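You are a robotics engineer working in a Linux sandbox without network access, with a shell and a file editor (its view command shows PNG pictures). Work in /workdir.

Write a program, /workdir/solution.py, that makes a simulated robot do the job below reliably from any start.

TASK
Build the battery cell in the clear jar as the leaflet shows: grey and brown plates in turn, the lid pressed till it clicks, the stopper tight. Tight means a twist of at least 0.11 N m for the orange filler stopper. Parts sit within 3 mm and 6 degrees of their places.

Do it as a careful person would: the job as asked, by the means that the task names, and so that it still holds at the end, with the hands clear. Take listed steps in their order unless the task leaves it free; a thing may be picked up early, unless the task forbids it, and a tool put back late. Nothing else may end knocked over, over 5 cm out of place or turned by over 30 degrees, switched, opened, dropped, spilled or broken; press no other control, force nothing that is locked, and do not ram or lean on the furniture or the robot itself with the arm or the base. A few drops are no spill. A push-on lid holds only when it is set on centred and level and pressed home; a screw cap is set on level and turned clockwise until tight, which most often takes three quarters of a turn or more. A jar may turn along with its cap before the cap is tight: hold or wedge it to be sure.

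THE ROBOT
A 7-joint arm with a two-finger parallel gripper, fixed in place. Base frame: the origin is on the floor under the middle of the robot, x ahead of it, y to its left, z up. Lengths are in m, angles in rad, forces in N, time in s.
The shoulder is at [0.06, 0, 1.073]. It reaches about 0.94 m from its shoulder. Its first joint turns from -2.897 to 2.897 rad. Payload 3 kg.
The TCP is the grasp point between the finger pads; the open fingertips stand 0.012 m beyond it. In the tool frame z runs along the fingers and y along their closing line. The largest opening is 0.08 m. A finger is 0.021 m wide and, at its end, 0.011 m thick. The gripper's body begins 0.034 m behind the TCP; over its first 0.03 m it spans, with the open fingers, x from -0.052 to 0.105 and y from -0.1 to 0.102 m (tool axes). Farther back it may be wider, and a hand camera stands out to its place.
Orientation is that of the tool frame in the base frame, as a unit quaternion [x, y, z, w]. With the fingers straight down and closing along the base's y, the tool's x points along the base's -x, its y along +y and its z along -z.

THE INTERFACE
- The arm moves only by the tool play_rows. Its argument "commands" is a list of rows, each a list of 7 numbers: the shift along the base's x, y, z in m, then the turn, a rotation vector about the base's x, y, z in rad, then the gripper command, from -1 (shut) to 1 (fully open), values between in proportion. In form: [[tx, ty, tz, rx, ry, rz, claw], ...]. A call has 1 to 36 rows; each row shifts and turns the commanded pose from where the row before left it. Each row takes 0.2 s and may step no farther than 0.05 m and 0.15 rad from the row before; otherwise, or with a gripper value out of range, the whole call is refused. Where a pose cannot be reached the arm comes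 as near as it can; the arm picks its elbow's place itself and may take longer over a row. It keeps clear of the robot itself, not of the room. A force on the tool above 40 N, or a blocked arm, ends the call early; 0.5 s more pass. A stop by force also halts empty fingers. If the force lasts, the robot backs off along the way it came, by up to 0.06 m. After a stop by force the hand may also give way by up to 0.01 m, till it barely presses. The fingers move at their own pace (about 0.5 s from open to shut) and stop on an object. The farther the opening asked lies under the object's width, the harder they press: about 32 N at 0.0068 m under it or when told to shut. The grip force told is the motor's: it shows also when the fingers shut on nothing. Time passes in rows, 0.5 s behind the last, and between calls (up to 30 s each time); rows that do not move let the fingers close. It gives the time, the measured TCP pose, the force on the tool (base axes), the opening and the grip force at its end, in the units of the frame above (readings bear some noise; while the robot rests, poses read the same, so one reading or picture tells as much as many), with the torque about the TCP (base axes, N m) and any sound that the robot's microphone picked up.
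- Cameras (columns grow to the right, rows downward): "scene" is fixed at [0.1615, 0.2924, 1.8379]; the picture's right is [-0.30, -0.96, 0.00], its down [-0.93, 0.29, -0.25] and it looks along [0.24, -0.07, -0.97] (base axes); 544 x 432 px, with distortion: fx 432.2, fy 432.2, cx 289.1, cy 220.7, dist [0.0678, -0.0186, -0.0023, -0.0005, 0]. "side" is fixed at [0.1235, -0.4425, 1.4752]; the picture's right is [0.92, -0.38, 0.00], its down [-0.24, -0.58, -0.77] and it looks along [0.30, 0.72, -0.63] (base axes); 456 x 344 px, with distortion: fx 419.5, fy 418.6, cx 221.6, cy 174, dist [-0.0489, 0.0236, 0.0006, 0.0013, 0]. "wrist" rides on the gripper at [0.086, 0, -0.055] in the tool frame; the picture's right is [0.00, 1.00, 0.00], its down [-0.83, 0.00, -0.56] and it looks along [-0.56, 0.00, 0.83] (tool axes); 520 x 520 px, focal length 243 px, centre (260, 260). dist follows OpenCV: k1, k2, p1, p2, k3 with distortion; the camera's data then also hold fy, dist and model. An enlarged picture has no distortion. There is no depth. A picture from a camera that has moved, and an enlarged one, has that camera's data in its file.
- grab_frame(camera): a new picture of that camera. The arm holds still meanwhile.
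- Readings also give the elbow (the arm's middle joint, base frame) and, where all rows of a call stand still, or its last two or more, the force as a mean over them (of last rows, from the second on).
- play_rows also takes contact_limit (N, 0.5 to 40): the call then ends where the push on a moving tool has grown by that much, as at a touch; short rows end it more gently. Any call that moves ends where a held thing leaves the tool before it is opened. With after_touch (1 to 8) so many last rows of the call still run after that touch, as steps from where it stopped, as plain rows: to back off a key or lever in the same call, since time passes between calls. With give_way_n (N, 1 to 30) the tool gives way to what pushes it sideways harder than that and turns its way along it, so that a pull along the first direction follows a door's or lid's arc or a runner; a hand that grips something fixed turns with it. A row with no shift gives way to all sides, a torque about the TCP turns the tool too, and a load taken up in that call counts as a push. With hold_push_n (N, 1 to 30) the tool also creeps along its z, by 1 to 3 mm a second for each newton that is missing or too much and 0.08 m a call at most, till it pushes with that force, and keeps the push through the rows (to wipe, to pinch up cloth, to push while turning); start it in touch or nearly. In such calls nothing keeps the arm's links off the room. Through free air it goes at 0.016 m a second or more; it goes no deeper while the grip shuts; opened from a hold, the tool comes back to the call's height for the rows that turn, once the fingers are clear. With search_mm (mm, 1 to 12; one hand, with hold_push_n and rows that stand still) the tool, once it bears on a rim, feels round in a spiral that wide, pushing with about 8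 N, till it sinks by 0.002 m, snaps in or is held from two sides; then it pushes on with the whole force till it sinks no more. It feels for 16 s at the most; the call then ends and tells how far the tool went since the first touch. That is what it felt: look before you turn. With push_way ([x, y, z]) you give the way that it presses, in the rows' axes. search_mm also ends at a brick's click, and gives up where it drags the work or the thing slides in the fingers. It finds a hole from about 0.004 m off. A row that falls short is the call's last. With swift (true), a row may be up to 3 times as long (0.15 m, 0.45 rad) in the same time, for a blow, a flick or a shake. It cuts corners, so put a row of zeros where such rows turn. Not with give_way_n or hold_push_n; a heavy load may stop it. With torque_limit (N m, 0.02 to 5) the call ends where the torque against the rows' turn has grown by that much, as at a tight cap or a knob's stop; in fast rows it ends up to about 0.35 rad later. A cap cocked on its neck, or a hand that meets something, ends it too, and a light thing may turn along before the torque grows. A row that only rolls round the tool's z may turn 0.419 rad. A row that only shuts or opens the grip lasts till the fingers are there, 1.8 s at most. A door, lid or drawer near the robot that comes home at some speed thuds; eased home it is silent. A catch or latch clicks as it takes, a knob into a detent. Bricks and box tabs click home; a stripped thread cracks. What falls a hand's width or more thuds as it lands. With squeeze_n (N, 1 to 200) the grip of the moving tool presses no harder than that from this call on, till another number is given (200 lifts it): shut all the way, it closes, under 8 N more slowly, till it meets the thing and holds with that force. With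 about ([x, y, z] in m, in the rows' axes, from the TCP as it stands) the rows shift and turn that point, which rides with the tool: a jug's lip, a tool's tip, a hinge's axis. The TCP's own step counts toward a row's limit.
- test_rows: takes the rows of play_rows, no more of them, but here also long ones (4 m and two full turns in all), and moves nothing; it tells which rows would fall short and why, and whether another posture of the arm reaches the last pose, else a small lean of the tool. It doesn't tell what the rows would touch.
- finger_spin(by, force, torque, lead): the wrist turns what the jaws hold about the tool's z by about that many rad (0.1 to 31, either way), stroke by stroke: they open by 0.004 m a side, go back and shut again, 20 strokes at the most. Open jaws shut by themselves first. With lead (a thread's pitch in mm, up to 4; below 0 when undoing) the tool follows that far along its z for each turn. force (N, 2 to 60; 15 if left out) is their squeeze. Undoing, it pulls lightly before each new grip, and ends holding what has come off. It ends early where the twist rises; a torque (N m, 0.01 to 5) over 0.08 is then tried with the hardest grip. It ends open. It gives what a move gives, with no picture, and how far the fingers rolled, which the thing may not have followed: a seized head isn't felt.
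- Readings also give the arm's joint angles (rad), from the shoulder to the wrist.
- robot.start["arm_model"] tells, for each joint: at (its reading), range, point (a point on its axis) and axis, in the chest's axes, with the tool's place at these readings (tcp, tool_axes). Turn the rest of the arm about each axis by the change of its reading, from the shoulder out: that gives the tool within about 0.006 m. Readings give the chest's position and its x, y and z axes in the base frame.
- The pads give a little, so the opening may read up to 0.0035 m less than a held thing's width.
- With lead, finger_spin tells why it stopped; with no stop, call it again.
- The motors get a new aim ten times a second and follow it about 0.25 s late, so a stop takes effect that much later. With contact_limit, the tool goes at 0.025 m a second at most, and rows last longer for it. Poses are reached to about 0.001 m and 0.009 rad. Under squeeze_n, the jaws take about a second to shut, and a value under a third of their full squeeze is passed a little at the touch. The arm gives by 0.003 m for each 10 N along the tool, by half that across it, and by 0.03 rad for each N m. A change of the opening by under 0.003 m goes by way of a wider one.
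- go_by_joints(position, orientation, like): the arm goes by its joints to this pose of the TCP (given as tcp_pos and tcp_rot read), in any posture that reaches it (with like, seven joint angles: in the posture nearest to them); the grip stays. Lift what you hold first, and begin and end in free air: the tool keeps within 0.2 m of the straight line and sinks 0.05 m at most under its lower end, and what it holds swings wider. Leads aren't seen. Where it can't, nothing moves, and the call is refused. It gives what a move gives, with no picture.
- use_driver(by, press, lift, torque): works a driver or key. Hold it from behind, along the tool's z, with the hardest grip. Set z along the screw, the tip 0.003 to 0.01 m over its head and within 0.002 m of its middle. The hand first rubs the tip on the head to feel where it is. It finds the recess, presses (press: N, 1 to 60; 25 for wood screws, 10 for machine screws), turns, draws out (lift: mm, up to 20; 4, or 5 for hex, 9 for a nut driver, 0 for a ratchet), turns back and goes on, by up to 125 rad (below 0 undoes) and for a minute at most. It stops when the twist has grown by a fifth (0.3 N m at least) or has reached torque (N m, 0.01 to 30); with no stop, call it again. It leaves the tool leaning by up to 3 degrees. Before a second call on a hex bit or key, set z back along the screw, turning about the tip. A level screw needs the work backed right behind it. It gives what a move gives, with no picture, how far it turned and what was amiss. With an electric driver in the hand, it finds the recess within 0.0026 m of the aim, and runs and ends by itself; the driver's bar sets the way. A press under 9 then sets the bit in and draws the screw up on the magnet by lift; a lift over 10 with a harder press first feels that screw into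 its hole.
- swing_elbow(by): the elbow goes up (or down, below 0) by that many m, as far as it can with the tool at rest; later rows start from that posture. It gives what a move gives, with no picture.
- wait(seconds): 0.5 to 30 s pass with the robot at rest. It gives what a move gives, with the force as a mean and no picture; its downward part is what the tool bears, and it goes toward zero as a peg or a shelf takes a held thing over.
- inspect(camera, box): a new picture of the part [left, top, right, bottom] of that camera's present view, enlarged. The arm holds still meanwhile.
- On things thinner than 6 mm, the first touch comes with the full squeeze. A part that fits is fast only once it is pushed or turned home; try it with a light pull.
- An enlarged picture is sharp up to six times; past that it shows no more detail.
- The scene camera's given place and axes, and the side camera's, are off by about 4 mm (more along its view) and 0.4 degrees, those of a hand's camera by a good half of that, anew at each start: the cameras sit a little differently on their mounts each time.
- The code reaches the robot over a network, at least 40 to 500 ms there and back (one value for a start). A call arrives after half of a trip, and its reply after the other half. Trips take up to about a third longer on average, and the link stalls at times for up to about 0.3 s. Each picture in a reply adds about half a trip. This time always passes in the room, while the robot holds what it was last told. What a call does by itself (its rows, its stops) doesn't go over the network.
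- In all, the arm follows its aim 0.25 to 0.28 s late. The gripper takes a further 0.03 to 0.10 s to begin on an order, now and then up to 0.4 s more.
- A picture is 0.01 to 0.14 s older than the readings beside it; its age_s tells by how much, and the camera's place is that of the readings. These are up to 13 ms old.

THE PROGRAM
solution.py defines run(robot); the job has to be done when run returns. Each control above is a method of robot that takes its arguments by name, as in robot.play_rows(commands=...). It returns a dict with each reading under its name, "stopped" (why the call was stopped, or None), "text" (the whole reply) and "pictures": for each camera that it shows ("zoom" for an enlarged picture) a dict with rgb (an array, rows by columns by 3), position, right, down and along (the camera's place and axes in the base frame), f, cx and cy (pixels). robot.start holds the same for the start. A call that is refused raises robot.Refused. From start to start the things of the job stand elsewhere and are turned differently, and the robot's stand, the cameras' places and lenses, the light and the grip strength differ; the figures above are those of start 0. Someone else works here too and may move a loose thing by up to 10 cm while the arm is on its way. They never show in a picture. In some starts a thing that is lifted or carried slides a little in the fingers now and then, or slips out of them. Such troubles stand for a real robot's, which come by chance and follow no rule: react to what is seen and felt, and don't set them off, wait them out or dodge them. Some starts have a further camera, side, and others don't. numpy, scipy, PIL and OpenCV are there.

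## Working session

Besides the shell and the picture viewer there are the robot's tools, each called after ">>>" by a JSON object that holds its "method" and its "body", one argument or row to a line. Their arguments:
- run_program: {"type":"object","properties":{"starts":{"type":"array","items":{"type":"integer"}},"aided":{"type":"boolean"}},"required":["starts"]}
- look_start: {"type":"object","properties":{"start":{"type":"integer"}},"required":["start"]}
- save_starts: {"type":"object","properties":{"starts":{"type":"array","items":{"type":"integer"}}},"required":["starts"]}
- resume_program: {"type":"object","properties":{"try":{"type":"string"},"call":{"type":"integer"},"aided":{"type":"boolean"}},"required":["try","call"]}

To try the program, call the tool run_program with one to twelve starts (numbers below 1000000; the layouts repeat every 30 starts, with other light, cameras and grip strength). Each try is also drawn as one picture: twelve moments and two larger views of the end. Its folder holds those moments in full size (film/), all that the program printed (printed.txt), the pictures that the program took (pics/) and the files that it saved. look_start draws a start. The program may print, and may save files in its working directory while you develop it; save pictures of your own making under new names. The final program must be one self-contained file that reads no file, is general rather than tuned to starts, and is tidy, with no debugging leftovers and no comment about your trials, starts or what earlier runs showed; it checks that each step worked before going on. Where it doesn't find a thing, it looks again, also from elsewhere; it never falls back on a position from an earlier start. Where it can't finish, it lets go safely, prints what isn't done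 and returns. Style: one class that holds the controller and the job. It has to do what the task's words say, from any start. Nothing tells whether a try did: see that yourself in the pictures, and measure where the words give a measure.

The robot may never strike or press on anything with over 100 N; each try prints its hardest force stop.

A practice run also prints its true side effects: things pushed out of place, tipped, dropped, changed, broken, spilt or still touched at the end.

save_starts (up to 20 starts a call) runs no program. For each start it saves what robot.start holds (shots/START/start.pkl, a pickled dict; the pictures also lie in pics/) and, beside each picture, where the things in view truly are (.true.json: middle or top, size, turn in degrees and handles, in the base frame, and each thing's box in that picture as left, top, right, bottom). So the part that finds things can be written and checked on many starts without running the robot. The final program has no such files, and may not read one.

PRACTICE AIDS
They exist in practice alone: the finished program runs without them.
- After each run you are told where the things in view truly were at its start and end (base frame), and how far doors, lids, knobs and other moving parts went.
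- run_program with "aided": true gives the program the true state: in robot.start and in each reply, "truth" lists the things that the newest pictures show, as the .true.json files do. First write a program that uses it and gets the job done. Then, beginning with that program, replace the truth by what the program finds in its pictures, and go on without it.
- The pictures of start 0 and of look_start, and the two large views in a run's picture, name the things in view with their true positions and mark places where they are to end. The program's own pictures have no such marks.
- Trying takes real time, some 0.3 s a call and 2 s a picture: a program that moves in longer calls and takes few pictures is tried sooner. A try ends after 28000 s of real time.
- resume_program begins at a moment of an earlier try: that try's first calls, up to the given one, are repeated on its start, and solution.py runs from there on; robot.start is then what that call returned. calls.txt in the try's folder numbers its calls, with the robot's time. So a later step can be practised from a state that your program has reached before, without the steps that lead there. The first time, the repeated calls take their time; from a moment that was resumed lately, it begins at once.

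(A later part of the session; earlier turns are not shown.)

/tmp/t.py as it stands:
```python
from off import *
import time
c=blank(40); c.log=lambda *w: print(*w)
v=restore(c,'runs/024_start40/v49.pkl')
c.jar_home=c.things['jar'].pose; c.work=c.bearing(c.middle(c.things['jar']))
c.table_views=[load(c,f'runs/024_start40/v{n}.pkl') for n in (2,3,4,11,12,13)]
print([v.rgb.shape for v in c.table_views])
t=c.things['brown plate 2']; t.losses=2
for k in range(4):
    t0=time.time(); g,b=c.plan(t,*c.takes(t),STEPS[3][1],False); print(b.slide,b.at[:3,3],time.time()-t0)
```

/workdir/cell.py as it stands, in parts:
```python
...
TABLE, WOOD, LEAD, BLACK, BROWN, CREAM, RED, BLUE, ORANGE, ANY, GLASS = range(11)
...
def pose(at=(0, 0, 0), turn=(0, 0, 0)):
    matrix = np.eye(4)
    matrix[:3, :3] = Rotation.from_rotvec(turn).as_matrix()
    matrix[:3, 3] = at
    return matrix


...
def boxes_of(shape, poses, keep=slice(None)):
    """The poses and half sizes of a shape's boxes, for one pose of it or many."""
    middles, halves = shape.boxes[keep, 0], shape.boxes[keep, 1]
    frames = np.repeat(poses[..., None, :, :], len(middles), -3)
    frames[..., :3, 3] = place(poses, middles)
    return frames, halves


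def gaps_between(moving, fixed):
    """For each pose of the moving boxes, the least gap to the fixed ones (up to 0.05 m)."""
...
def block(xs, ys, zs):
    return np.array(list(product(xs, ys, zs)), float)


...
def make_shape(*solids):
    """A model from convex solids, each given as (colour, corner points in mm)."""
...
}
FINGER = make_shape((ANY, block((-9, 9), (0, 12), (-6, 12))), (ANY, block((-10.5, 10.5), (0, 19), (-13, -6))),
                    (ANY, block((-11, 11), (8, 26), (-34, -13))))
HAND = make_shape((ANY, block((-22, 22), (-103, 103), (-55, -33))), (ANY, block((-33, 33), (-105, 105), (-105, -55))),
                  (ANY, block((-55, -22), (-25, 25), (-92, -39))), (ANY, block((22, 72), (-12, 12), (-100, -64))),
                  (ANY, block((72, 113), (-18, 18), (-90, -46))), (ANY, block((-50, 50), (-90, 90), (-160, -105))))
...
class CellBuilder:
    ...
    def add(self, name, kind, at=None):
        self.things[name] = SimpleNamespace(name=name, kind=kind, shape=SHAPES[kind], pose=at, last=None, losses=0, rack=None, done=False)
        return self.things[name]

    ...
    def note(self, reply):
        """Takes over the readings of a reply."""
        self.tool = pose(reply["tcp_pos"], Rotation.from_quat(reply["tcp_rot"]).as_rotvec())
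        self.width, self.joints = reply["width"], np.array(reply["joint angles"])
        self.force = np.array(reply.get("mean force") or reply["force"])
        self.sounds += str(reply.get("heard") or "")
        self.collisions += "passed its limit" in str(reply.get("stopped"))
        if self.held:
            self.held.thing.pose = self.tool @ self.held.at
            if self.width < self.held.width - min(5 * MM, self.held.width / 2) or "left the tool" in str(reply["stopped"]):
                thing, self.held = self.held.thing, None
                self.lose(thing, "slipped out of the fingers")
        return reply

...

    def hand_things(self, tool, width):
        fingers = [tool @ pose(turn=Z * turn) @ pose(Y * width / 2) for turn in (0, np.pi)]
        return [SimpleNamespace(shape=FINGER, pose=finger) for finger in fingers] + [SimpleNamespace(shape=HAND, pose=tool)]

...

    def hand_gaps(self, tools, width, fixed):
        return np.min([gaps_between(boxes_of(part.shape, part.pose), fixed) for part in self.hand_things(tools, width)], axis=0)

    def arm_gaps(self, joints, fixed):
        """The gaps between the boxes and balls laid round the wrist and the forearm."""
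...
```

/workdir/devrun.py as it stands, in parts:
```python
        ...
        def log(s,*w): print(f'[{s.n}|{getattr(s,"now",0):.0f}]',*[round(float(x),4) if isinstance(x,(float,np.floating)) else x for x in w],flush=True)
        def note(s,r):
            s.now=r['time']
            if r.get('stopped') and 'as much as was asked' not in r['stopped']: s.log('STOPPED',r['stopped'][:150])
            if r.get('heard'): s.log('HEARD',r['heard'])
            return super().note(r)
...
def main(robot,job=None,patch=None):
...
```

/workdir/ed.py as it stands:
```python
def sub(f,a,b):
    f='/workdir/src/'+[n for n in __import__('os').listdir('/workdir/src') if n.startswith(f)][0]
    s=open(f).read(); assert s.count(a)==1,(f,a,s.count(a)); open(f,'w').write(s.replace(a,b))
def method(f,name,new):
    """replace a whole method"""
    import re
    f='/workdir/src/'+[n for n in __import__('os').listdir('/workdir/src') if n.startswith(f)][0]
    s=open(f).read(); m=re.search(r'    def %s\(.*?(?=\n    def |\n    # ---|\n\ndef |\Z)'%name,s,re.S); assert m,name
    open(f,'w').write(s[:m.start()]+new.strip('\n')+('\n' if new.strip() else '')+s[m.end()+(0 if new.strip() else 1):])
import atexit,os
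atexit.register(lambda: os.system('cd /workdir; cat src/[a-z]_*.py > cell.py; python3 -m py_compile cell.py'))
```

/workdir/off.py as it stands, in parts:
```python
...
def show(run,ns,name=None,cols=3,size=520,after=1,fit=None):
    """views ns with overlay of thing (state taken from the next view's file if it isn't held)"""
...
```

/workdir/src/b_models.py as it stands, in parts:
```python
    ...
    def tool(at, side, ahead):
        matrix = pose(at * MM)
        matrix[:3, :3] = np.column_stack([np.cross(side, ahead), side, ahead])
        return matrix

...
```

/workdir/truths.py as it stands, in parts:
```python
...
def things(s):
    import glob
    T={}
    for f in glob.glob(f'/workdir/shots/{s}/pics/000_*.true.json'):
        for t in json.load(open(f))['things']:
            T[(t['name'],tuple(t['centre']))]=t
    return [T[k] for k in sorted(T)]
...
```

View /tmp/a.png

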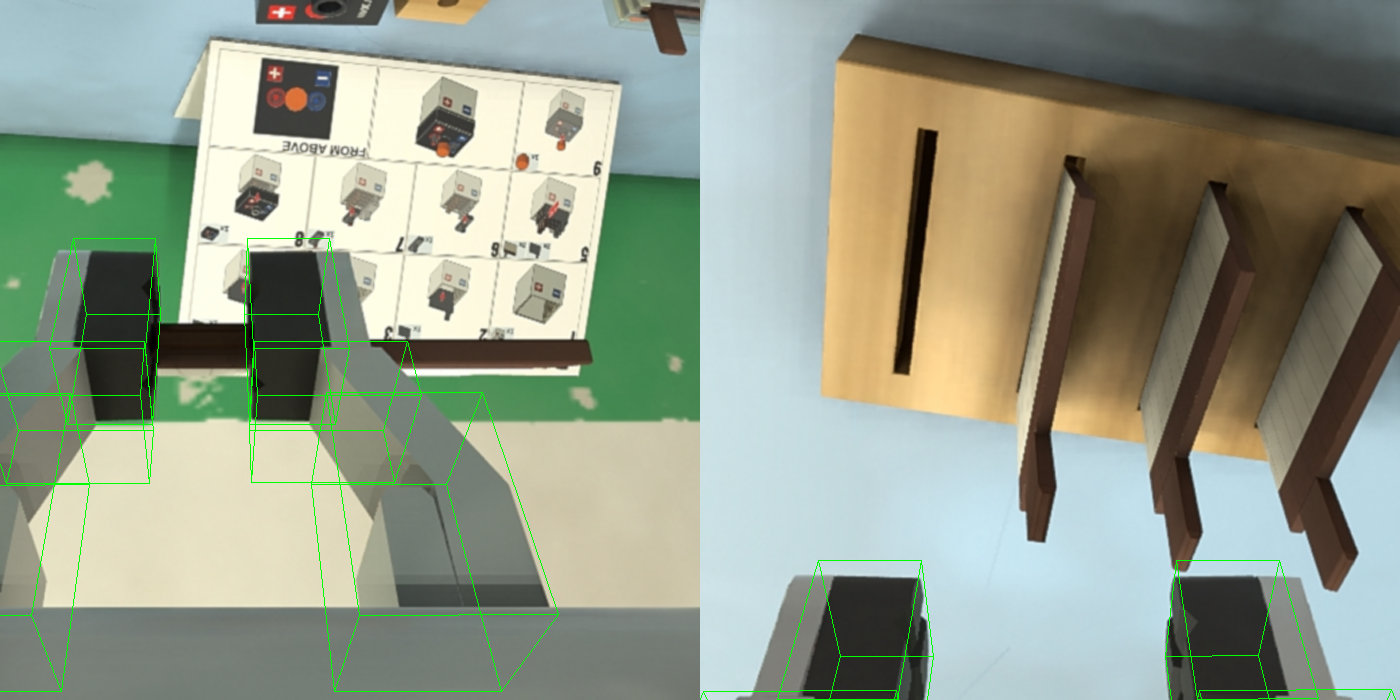

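```bash
cd /workdir; grep -n "hand_things" cell.py; cat > /tmp/t2.py <<'EOF'
from ed import *
sub('b','block((-10.5, 10.5), (0, 19), (-13, -6))','block((-10.5, 10.5), (4, 19), (-13, -6))')
sub('b','HAND = make_shape(','FINGER_HULL = make_shape(*FINGER.solids, (ANY, block((-10.5, 10.5), (0, 8), (-34, -6))))  # its hollow side can pinch too\nHAND = make_shape(')
method('c','hand_things','''    def hand_things(self, tool, width, finger=FINGER):
        places = [tool @ pose(turn=Z * turn) @ pose(Y * width / 2) for turn in (0, np.pi)]
        return [SimpleNamespace(shape=finger, pose=at) for at in places] + [SimpleNamespace(shape=HAND, pose=tool)]
''')
method('c','hand_gaps','''    def hand_gaps(self, tools, width, fixed):
        parts = self.hand_things(tools, width, FINGER_HULL)
        return np.min([gaps_between(boxes_of(part.shape, part.pose), fixed) for part in parts], axis=0)
''')
EOF
python3 - < /tmp/t2.py; python3 - < /tmp/t.py; cat src/a_geo.py | sed -n '60,175p'
```

```text
426:    def hand_things(self, tool, width):
440:        return np.min([gaps_between(boxes_of(part.shape, part.pose), fixed) for part in self.hand_things(tools, width)], axis=0)
556:                               hand=self.hand_things(self.tool, self.width), chance=None)
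[(432, 544, 3), (520, 520, 3), (520, 520, 3), (520, 520, 3), (520, 520, 3), (520, 520, 3)]
plan brown plate 2 19.67 (0.014, array([ 0.  , -0.87, -0.5 ]), 'jar')
0.02 [0.   0.01 0.03] 3.1965370178222656
plan brown plate 2 18.56 (0.014, array([ 0.  , -0.87, -0.5 ]), 'jar')
0.02 [0.   0.01 0.03] 3.051663398742676
plan brown plate 2 18.73 (0.014, array([ 0.  , -0.87, -0.5 ]), 'jar')
0.02 [0.   0.01 0.03] 3.08560848236084
plan brown plate 2 17.74 (0.014, array([ 0.  , -0.87, -0.5 ]), 'jar')
0.02 [0.   0.01 0.03] 2.932636260986328

def unit(vectors):
    return vectors / np.maximum(np.linalg.norm(vectors, axis=-1, keepdims=True), 1e-12)


def fittest(points, scores, radius, count):
    """Which entries score best, each counting less the more of the better ones lie within `radius` of it."""
    order = np.argsort(-scores)[:2500]
    crowd = np.tril(cdist(points[order], points[order]) < radius).sum(1)
    return order[np.argsort(-scores[order] * np.exp(-2 * crowd / count))[:count]]


def box_gaps(poses, halves, other_poses, other_halves):
    """How far apart pairs of boxes are at least, by the axis that separates them best."""
    turn = np.swapaxes(poses[:, :3, :3], 1, 2) @ other_poses[:, :3, :3]
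    offset = np.einsum("nij,ni->nj", poses[:, :3, :3], other_poses[:, :3, 3] - poses[:, :3, 3])
    own, other = np.broadcast_to(np.eye(3), turn.shape), np.swapaxes(turn, 1, 2)
    axes = unit(np.concatenate([own, other, np.cross(own[:, :, None], other[:, None]).reshape(-1, 9, 3) + 1e-9], 1))
    return (np.abs(axes @ offset[..., None]) - np.abs(axes) @ halves[..., None]
            - np.abs(axes @ turn) @ other_halves[..., None]).max((1, 2))


def boxes_of(shape, poses, keep=slice(None)):
    """The poses and half sizes of a shape's boxes, for one pose of it or many."""
    middles, halves = shape.boxes[keep, 0], shape.boxes[keep, 1]
    frames = np.repeat(poses[..., None, :, :], len(middles), -3)
    frames[..., :3, 3] = place(poses, middles)
    return frames, halves


def gaps_between(moving, fixed):
    """For each pose of the moving boxes, the least gap to the fixed ones (up to 0.05 m)."""
    (frames, halves), (fixed_frames, fixed_halves) = moving, fixed
    local = np.einsum("bij,nabi->nabj", fixed_frames[:, :3, :3], frames[:, :, None, :3, 3] - fixed_frames[:, :3, 3])
    rough = np.linalg.norm(np.maximum(np.abs(local) - fixed_halves, 0), axis=-1) - np.linalg.norm(halves, axis=1)[:, None]
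    n, a, b = np.nonzero(rough < 0.05)
    gaps = np.full(len(frames), 0.05)
    if len(n):
        np.minimum.at(gaps, n, np.maximum(box_gaps(frames[n, a], halves[a], fixed_frames[b], fixed_halves[b]), rough[n, a, b]))
    return gaps


def block(xs, ys, zs):
    return np.array(list(product(xs, ys, zs)), float)


def drum(radius, zs, x=0.0):
    angles = np.arange(0, 360, 15) * DEG
    return np.array([(x + r * np.cos(a), r * np.sin(a), z)
                     for r, z in zip(np.broadcast_to(radius, len(zs)), zs) for a in angles])


def cast(shape, eye, rays, through_glass=False):
    """For rays from one point, in the shape's frame: 1 / depth (0 for a miss) and the face hit."""
    gap = shape.planes[:, 3] - shape.planes[:, :3] @ eye
    gap[np.abs(gap) < 1e-9] = 1e-9
    nearness = (shape.planes[:, :3] / gap[:, None]).astype(np.float32) @ rays.T.astype(np.float32)
    best, face = np.zeros(len(rays), np.float32), np.zeros(len(rays), int)
    for faces in shape.pieces:
        front, back = faces[gap[faces] < 0], faces[gap[faces] > 0]
        if len(front) == 0 or (through_glass and shape.colours[faces[0]] == GLASS):
            continue
        entry = nearness[front].min(0)
        hit = np.flatnonzero(entry > np.maximum(nearness[back].max(0), best))
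        best[hit] = entry[hit]
        face[hit] = front[nearness[front][:, hit].argmin(0)]
    return best, face


def make_shape(*solids):
    """A model from convex solids, each given as (colour, corner points in mm)."""
    planes, colours, pieces, edges, triangles, boxes = [], [], [], [], [], []
    for colour, corners in solids:
        corners = np.asarray(corners, float) * MM
        hull = ConvexHull(corners)
        faces, face_of = np.unique(np.round(hull.equations, 6) + 0.0, axis=0, return_inverse=True)
        pieces.append(len(planes) + np.arange(len(faces)))
        planes.extend(faces * [1, 1, 1, -1])
        colours.extend([colour] * len(faces))
        low, high = corners.min(0), corners.max(0)
        if min(high - low) > 0.5 * MM and (colour == GLASS or solids[0][0] != GLASS):
            boxes.append([(low + high) / 2, (high - low) / 2])
        if colour == GLASS:
            continue
        for i, simplex in enumerate(hull.simplices):
            triangles.append((corners[simplex], hull.equations[i, :3], colour))
            for k, j in enumerate(hull.neighbors[i]):
                a, b = corners[np.delete(simplex, k)]
                if j > i and face_of[i] != face_of[j] and np.linalg.norm(b - a) > 0.9 * MM:
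                    edges.append((a, b, hull.equations[i, :3], hull.equations[j, :3]))
    corners = np.vstack([points for _, points in solids]) * MM
    middle = (corners.min(0) + corners.max(0)) / 2
    shape = SimpleNamespace(planes=np.array(planes), colours=np.array(colours), pieces=pieces, solids=solids,
                            boxes=np.array(boxes), corners=corners[ConvexHull(corners).vertices], middle=middle,
                            radius=np.linalg.norm(corners - middle, axis=1).max())
    shape.edges = np.array([(a + t * (b - a), unit(b - a), left, right) for a, b, left, right in edges
                            for n in [int(np.linalg.norm(b - a) / min(shape.radius / 16, 5 * MM)) + 1]
                            for t in (np.arange(n) + 0.5) / n]).reshape(-1, 4, 3)
    shape.spots, shape.spot_colours, shape.spot_areas = surface_spots(shape, triangles)
    return shape


def surface_spots(shape, triangles, count=500):
    """Points strewn over a shape, their colours, and the area each shows towards each of SIGHTS."""
    corners, normals, colours = (np.array(column) for column in zip(*triangles))
    areas = np.linalg.norm(np.cross(corners[:, 1] - corners[:, 0], corners[:, 2] - corners[:, 0]), axis=1) / 2
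    areas *= (colours != ANY) * np.where(np.isin(colours, (RED, BLUE)), 3, 1)
    if not areas.any():
        return None, None, None
    chosen = np.searchsorted(np.cumsum(areas), (np.arange(count) + 0.5) / count * areas.sum())
    a, b = np.sqrt(np.arange(count) * 0.7548777 % 1), np.arange(count) * 0.5698403 % 1
    spots = np.einsum("kn,nkd->nd", [1 - a, a * (1 - b), a * b], corners[chosen])
    shown = np.array([np.maximum(normals[chosen] @ sight, 0)
                      * (cast(shape, sight, spots - sight, shape.colours[0] == GLASS)[0] < 1.0003) for sight in SIGHTS])
    seen = shown.max(0) > 0.3
    return spots[seen].astype(np.float32), colours[chosen][seen], (shown[:, seen] * areas.sum() / count).astype(np.float32)
```

```bash
cd /workdir; cat > drops.py <<'EOF'
"""dev only: opens the fingers on the way to practise recovery"""
import numpy as np, os, re
def patcher(p_lift,p_travel,kinds=None,seed=0):
    def patch(D,m):
        class P(D):
            rng=None; fuse=None; seen=set()
            def hold(s,thing,at,hang=False):
                super().hold(thing,at,hang)
                if s.rng is None: s.rng=np.random.default_rng(int(abs(s.things['lid'].pose[0,3])*1e3)+seed)
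                s.fuse=None
                if thing.name not in s.seen and (kinds is None or thing.kind in kinds):
                    s.seen.add(thing.name); u=s.rng.random()
                    s.fuse=0 if u<p_lift else 1 if u<p_lift+p_travel else None
            def follow(s,poses,**o):
                if s.held and s.fuse is not None:
                    if s.fuse==0:
                        s.fuse=None; k=int(s.rng.integers(min(2,len(poses)),len(poses)+1))
                        super().follow(poses[:k],**o); s.log('INJECT',s.held.thing.name,k,len(poses),s.tool[:3,3]*1e3)
                        w=(s.width+.012)/.04-1
                        s.note(s.robot.play_rows(commands=[[0]*6+[w],[0]*6+[w],[0]*6+[w],[0]*6+[-1],[0]*6+[-1],[0]*6+[-1]]))
                        return super().follow(poses[k:],**o)
                    s.fuse-=1
                return super().follow(poses,**o)
        return P
    return patch
EOF
cat > solution.py <<'EOF'
import sys; sys.path.insert(0,'/workdir')
import devrun, drops
def run(robot): devrun.main(robot,patch=drops.patcher(.3,.15))
EOF
sed -i 's/"Trying\\|/"INJECT\\|Trying\\|/' sm
```

```text
(no output)
```

>>> {"method": "run_program", "body": {
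  "starts": [44,45,47,33]
}}

```text
start 44: the program ran to its end; ended at 607 s after 225 calls; force stops 4, the hardest at 52 N; side effects: none; picture: runs/025_start44/film.png
truly, at the start (base frame, m): grey negative plate middle [0.076, 0.69, 0.794], turned -55.0 degrees; grey negative plate middle [0.109, 0.713, 0.794], turned -55.0 degrees; grey negative plate middle [0.141, 0.736, 0.794], turned -55.0 degrees; grey negative plate middle [0.174, 0.758, 0.794], turned -55.0 degrees; grey negative plate middle [0.207, 0.781, 0.794], turned -55.0 degrees; long post strap middle [-0.017, 0.826, 0.758], turned -35.0 degrees; brown positive plate middle [0.433, 0.27, 0.794], turned -58.0 degrees; brown positive plate middle [0.467, 0.291, 0.794], turned -58.0 degrees; brown positive plate middle [0.501, 0.312, 0.794], turned -58.0 degrees; brown positive plate middle [0.535, 0.333, 0.794], turned -58.0 degrees; short post strap middle [0.518, 0.468, 0.758], turned -99.0 degrees; black cell lid middle [0.293, 0.683, 0.767], turned 37.0 degrees; orange filler stopper middle [0.142, 0.479, 0.754], turned -51.0 degrees; clear cell jar middle [0.29, 0.502, 0.792], turned -45.0 degrees; brown plate board middle [0.484, 0.302, 0.753], turned -58.0 degrees; vent rest middle [0.449, 0.548, 0.748], turned -45.0 degrees
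truly, at the end (base frame, m): grey negative plate middle [0.312, 0.525, 0.808], turned -45.0 degrees; grey negative plate middle [0.302, 0.513, 0.808], turned -45.0 degrees; grey negative plate middle [0.291, 0.501, 0.808], turned -45.0 degrees; grey negative plate middle [0.278, 0.49, 0.808], turned -45.0 degrees; grey negative plate middle [0.176, 0.759, 0.794], turned -55.0 degrees; long post strap middle [-0.017, 0.826, 0.758], turned -35.0 degrees; brown positive plate middle [0.307, 0.518, 0.808], turned -45.0 degrees; brown positive plate middle [0.296, 0.507, 0.808], turned -45.0 degrees; brown positive plate middle [0.285, 0.495, 0.808], turned -45.0 degrees; brown positive plate middle [0.535, 0.333, 0.794], turned -58.0 degrees; short post strap middle [0.518, 0.468, 0.758], turned -99.0 degrees; black cell lid middle [0.293, 0.683, 0.767], turned 37.0 degrees; orange filler stopper middle [0.142, 0.479, 0.754], turned -51.0 degrees; clear cell jar middle [0.29, 0.501, 0.792], turned -45.0 degrees

start 45: the program ran to its end; ended at 434 s after 176 calls; force stops 4, the hardest at 48 N; side effects: none; picture: runs/025_start45/film.png
truly, at the start (base frame, m): grey negative plate middle [0.142, 0.73, 0.794], turned -53.0 degrees; grey negative plate middle [0.174, 0.754, 0.794], turned -53.0 degrees; grey negative plate middle [0.206, 0.777, 0.794], turned -53.0 degrees; grey negative plate middle [0.238, 0.801, 0.794], turned -53.0 degrees; grey negative plate middle [0.27, 0.825, 0.794], turned -53.0 degrees; long post strap middle [0.103, 0.6, 0.758], turned 49.0 degrees; brown positive plate middle [0.378, 0.33, 0.794], turned -21.0 degrees; brown positive plate middle [0.392, 0.368, 0.794], turned -21.0 degrees; brown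 positive plate middle [0.406, 0.405, 0.794], turned -21.0 degrees; brown positive plate middle [0.421, 0.442, 0.794], turned -21.0 degrees; short post strap middle [0.588, 0.389, 0.758], turned -97.0 degrees; black cell lid middle [0.384, 0.734, 0.767], turned 139.0 degrees; orange filler stopper middle [0.228, 0.513, 0.754], turned 42.0 degrees
truly, at the end (base frame, m): grey negative plate middle [0.312, 0.596, 0.808], turned -45.0 degrees; grey negative plate middle [0.3, 0.585, 0.808], turned -45.0 degrees; grey negative plate middle [0.289, 0.573, 0.808], turned -45.0 degrees; grey negative plate middle [0.238, 0.801, 0.794], turned -53.0 degrees; grey negative plate middle [0.27, 0.825, 0.794], turned -53.0 degrees; long post strap middle [0.103, 0.6, 0.758], turned 49.0 degrees; brown positive plate middle [0.306, 0.59, 0.808], turned -45.0 degrees; brown positive plate middle [0.295, 0.579, 0.808], turned -45.0 degrees; brown positive plate middle [0.284, 0.568, 0.808], turned -45.0 degrees; brown positive plate middle [0.406, 0.405, 0.794], turned -21.0 degrees; short post strap middle [0.588, 0.389, 0.758], turned -97.0 degrees; black cell lid middle [0.384, 0.734, 0.767], turned 139.0 degrees; orange filler stopper middle [0.228, 0.513, 0.754], turned 42.0 degrees; clear cell jar middle [0.289, 0.573, 0.792], turned -45.0 degrees; brown plate board middle [0.399, 0.386, 0.753], turned -21.0 degrees

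start 47: the program ran to its end; ended at 1969 s after 599 calls; force stops 0; side effects: none; picture: runs/025_start47/film.png
truly, at the start (base frame, m): grey negative plate middle [-0.012, 0.526, 0.794], turned -37.0 degrees; grey negative plate middle [0.012, 0.558, 0.794], turned -37.0 degrees; grey negative plate middle [0.036, 0.59, 0.794], turned -37.0 degrees; grey negative plate middle [0.06, 0.622, 0.794], turned -37.0 degrees; grey negative plate middle [0.084, 0.654, 0.794], turned -37.0 degrees; long post strap middle [0.257, 0.805, 0.758], turned -143.0 degrees; brown positive plate middle [0.314, 0.264, 0.794], turned -77.0 degrees; brown positive plate middle [0.353, 0.272, 0.794], turned -77.0 degrees; brown positive plate middle [0.392, 0.281, 0.794], turned -77.0 degrees; brown positive plate middle [0.431, 0.29, 0.794], turned -77.0 degrees; short post strap middle [0.528, 0.205, 0.758], turned 146.0 degrees; black cell lid middle [0.24, 0.659, 0.767], turned -82.0 degrees; orange filler stopper middle [0.52, 0.331, 0.754], turned -42.0 degrees; clear cell jar middle [0.219, 0.502, 0.792], turned -45.0 degrees; grey plate board middle [0.036, 0.59, 0.753], turned -37.0 degrees; vent rest middle [0.378, 0.548, 0.748], turned -45.0 degrees
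truly, at the end (base frame, m): grey negative plate middle [0.242, 0.525, 0.808], turned -45.0 degrees; grey negative plate middle [0.231, 0.514, 0.808], turned -45.0 degrees; grey negative plate middle [0.219, 0.502, 0.808], turned -45.0 degrees; grey negative plate middle [0.208, 0.491, 0.808], turned -45.0 degrees; grey negative plate middle [0.197, 0.48, 0.808], turned -45.0 degrees; long post strap middle [0.202, 0.52, 0.867], turned -45.0 degrees; brown positive plate middle [0.236, 0.52, 0.808], turned -45.0 degrees; brown positive plate middle [0.225, 0.508, 0.808], turned -45.0 degrees; brown positive plate middle [0.214, 0.497, 0.808], turned -45.0 degrees; brown positive plate middle [0.202, 0.485, 0.808], turned -45.0 degrees; short post strap middle [0.237, 0.485, 0.867], turned 136.0 degrees; black cell lid middle [0.22, 0.502, 0.854], turned -45.0 degrees; orange filler stopper middle [0.22, 0.502, 0.887], turned 61.0 degrees; clear cell jar middle [0.22, 0.502, 0.792], turned -45.0 degrees

start 33: the program ran to its end; ended at 1228 s after 444 calls; force stops 0; side effects: none; picture: runs/025_start33/film.png
truly, at the start (base frame, m): grey negative plate middle [0.067, 0.592, 0.794], turned -42.0 degrees; grey negative plate middle [0.094, 0.621, 0.794], turned -42.0 degrees; grey negative plate middle [0.121, 0.651, 0.794], turned -42.0 degrees; grey negative plate middle [0.149, 0.68, 0.794], turned -42.0 degrees; grey negative plate middle [0.176, 0.71, 0.794], turned -42.0 degrees; long post strap middle [0.06, 0.807, 0.758], turned -53.0 degrees; brown positive plate middle [0.363, 0.276, 0.794], turned -48.0 degrees; brown positive plate middle [0.393, 0.303, 0.794], turned -48.0 degrees; brown positive plate middle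 [0.423, 0.329, 0.794], turned -48.0 degrees; brown positive plate middle [0.453, 0.356, 0.794], turned -48.0 degrees; short post strap middle [0.528, 0.484, 0.758], turned -111.0 degrees; black cell lid middle [0.254, 0.807, 0.767], turned 149.0 degrees; orange filler stopper middle [0.22, 0.427, 0.754], turned -90.0 degrees; brown plate board middle [0.408, 0.316, 0.753], turned -48.0 degrees; clear cell jar middle [0.29, 0.502, 0.792], turned -45.0 degrees; vent rest middle [0.449, 0.548, 0.748], turned -45.0 degrees
truly, at the end (base frame, m): grey negative plate middle [0.312, 0.524, 0.808], turned -45.0 degrees; grey negative plate middle [0.301, 0.513, 0.808], turned -45.0 degrees; grey negative plate middle [0.29, 0.502, 0.808], turned -45.0 degrees; grey negative plate middle [0.279, 0.49, 0.808], turned -45.0 degrees; grey negative plate middle [0.267, 0.479, 0.808], turned -45.0 degrees; long post strap middle [0.272, 0.519, 0.867], turned -45.0 degrees; brown positive plate middle [0.307, 0.519, 0.808], turned -45.0 degrees; brown positive plate middle [0.295, 0.507, 0.808], turned -45.0 degrees; brown positive plate middle [0.284, 0.496, 0.808], turned -45.0 degrees; brown positive plate middle [0.272, 0.485, 0.808], turned -45.0 degrees; short post strap middle [0.307, 0.484, 0.867], turned -46.0 degrees; black cell lid middle [0.29, 0.501, 0.853], turned -45.0 degrees; orange filler stopper middle [0.29, 0.501, 0.887], turned -15.0 degrees; clear cell jar middle [0.29, 0.502, 0.792], turned -45.0 degrees; brown plate board middle [0.408, 0.316, 0.753], turned -48.0 degrees
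```

```bash
cd /workdir; ./sm 025 85 40 | sed 's/STOPPED stopped in row/stop/g; s/slipped out of the fingers/slipped/g; s/ plate//g'
```

```text
== 025_start33
[40|280] INJECT grey 3 7 12 [220.  582.1 983.7];the grey 3 slipped.;[71|534] INJECT grey 2 3 4 [131.  697.8 866.9];the grey 2 slipped.;[84|636] INJECT brown 4 2 4 [469.4 337.  853.8];the brown 4 slipped.;3 the brown 4 is not where it was.;[118|901] INJECT grey 1 3 4 [157.7 725.9 865.8];the grey 1 slipped.;[146|1091] HEARD snap;[155|1222] spin rose 12.147 [ 1.2  0.3 -0.1  2.2  0.1  0.7  0.3];[156|1224] height 0.0469;The cell is built.;real 1509 cpu 415;
== 025_start44
[26|193] INJECT grey 4 2 4 [ 94.8 734.  855.3];the grey 4 slipped.;[49|376] INJECT brown 3 2 4 [515.6 291.6 855.3];the brown 3 slipped.;[63|484] INJECT grey 2 13 14 [261.5 507.9 964.2];the grey 2 slipped.;[73|563] stop 4: the force on the tool passed its limit at 42 N (th;the hand met something (stopped in row 4: the force on the tool passed its limit at 4;[75|569] stop 4: the force on the tool passed its limit at 46 N (th;the hand met something (stopped in row 4: the force on the tool passed its limit at 4;[77|575] stop 4: the force on the tool passed its limit at 51 N (th;the hand met something (stopped in row 4: the force on the tool passed its limit at 5;[79|581] stop 4: the force on the tool passed its limit at 52 N (th;Giving up, as the hand met something (stopped in row 4: the force on the tool passed ;real 760 cpu 198;
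== 025_start45
[45|300] INJECT brown 3 10 11 [300.9 550.4 963.5];[45|302] HEARD thud;the brown 3 slipped.;[58|399] stop 3: the force on the tool passed its limit at 44 N (th;the hand met something (stopped in row 3: the force on the tool passed its limit at 4;[60|404] stop 2: the force on the tool passed its limit at 48 N (th;the hand met something (stopped in row 2: the force on the tool passed its limit at 4;[62|408] stop 4: the force on the tool passed its limit at 41 N (th;the hand met something (stopped in row 4: the force on the tool passed its limit at 4;[64|412] stop 4: the force on the tool passed its limit at 45 N (th;Giving up, as the hand met something (stopped in row 4: the force on the tool passed ;real 653 cpu 175;
== 025_start47
[16|131] INJECT grey 5 2 4 [-32.8 541.8 855.1];the grey 5 slipped.;[35|285] INJECT grey 4 4 12 [ 27.9 570.7 984.6];[35|287] HEARD thud;the grey 4 slipped.;[62|487] stop 5: the held thing left the tool; the commanded pose i;the grey 4 slipped.;[81|649] INJECT grey 3 3 4 [ 14.  604.8 867.2];the grey 3 slipped.;[94|762] INJECT brown 3 3 4 [396.8 256.9 865.8];the brown 3 slipped.;[122|982] INJECT long strap 2 3 [256.4 804.7 791.6];the long strap slipped.;[141|1133] INJECT lid 2 5 [238.7 659.3 816.2];the lid slipped.;[151|1224] HEARD snap;[158|1294] INJECT stopper 2 16 [516.6 334.  858.8];the stopper slipped.;the stopper did not stay where it was put.;it found no way there; nothing moved.;[212|1960] spin rose 12.06 [ 1.   0.2  0.3  2.3 -0.1  0.7  0.8];[213|1964] height 0.0471;The cell is built.;real 2338 cpu 760;
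```

```bash
cd /workdir; for s in 44 45; do echo == $s; grep -v "cand\|hemmed" runs/025_start$s/log.txt | grep -B9 -A4 -m1 "passed its limit" | cut -c1-170; done
```

```text
== 44
[69|527] find grey plate 2 False [] 0
[69|527] plan grey plate 2 inf None
[69|527] plan grey plate 1 3.51 (0.014, array([ 0. , -0.3, -1. ]), 'jar')
[70|545] confirm grey plate 1 0.9 0.97 [-0.   0.5 -0.4 -0.3  0.2 -0.1]
[71|548] confirm grey plate 1 0.83 0.96 [ 0.3 -0.2  0.1 -0.  -0.2  0. ]
[71|553] grip grey plate 1 0.0132 [ 0.8 -0.4 -0.   0.1 -0.  -0.2]
[72|555] held grey plate 1 [0.83, 0.78] 0.95 [-0.   0.2 -0.3  0.1 -0.1  0.1]
[72|555] plan grey plate 1 2.91 (0.0132, array([ 0. , -0.3, -1. ]), 'jar')
[73|560] held grey plate 1 [0.8, 0.76] 0.94 [-0.  -0.  -0.  -0.   0.  -0.1]
[73|563] STOPPED stopped in row 4: the force on the tool passed its limit at 42 N (the readings are from after the stop); the commanded pose is now the measured one
Trying again, as the hand met something (stopped in row 4: the force on the tool passed its limit at 42 N (the readings are from after the stop); the commanded pose is no
[74|563] held grey plate 1 [0.51, 0.72] 0.95 [ 4.3 -0.4 -3.5  0.3  3.   0.5]
[74|563] plan grey plate 1 5.34 (0.0132, array([ 0. , -0.3, -1. ]), 'jar')
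[75|566] held grey plate 1 [0.78, 0.73] 0.96 [ 0.   0.   0.  -0.1 -0.  -0.1]
== 45
[54|367] find brown plate 3 False [33.9 32.3 31.3 28.5] [637.2 848.  742.1]
[54|367] plan brown plate 3 inf None
[54|367] plan brown plate 4 1.96 (0.014, array([ 0.,  0., -1.]), 'jar')
[55|382] confirm brown plate 4 0.9 0.97 [-0.3 -0.3  0.1 -0.1  0.1  0.2]
[56|385] confirm brown plate 4 0.91 0.98 [ 0.3  0.   0.2 -0.3  0.  -0. ]
[56|390] grip brown plate 4 0.0134 [-0.5 -0.6  0.4 -0.1 -0.1 -0.3]
[57|392] held brown plate 4 [0.97, 0.92] 0.99 [ 0.3 -0.1  0.1  0.2  0.3  0. ]
[57|392] plan brown plate 4 1.71 (0.0134, array([-0.,  0., -1.]), 'jar')
[58|396] held brown plate 4 [0.94, 0.89] 1.0 [ 0.1 -0.1  0.   0.   0.1  0.1]
[58|399] STOPPED stopped in row 3: the force on the tool passed its limit at 44 N (the readings are from after the stop); the commanded pose is now the measured one
Trying again, as the hand met something (stopped in row 3: the force on the tool passed its limit at 44 N (the readings are from after the stop); the commanded pose is no
[59|399] held brown plate 4 [0.39, 0.86] 0.99 [ 1.2  0.1 -7.2 -0.1  0.8 -0. ]
[59|399] plan brown plate 4 3.88 (0.0134, array([ 0.,  0., -1.]), 'jar')
[60|401] held brown plate 4 [0.92, 0.87] 0.99 [ 0.1  0.   0.  -0.   0.1  0.1]
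```

```bash
cd /workdir; grep -v "hemmed" runs/025_start45/log.txt | grep -A60 "INJECT" | grep "find" | cut -c1-150 | head -14; grep -A50 "INJECT grey plate 2" runs/025_start44/log.txt | grep find | cut -c1-150; cat > /tmp/t.py <<'EOF'
from off import *
show('025_start44',[65,67,68],'grey plate 2',size=400,after=5); a=cv2.imread('/tmp/a.png')
show('025_start45',[46,47,48],None,size=400); b=cv2.imread('/tmp/a.png')
cv2.imwrite('/tmp/a.png',np.vstack([a,b]))
EOF
python3 - < /tmp/t.py
```

```text
[48|313] find brown plate 3 True [] 0
[48|313] find brown plate 3 False [] 0
[48|313] find brown plate 3 False [] 0
[51|340] find brown plate 3 True [] 0
[51|340] find brown plate 3 False [] 0
[51|340] find brown plate 3 False [46.8] [633.5 846.6 741.2]
[54|367] find brown plate 3 True [49.9 48.5 47.5 45.2 41.7 41.  40.7 40.5 28.8] [601.2 792.2 777.5]
[66|499] find grey plate 2 True [] 0
[66|499] find grey plate 2 False [34.4] [326.5 713.3 741.3]
[66|499] find grey plate 2 False [] 0
[69|527] find grey plate 2 True [] 0
[69|527] find grey plate 2 False [47.1 15.6] [291.2 688.1 741.3]
[69|527] find grey plate 2 False [] 0
```

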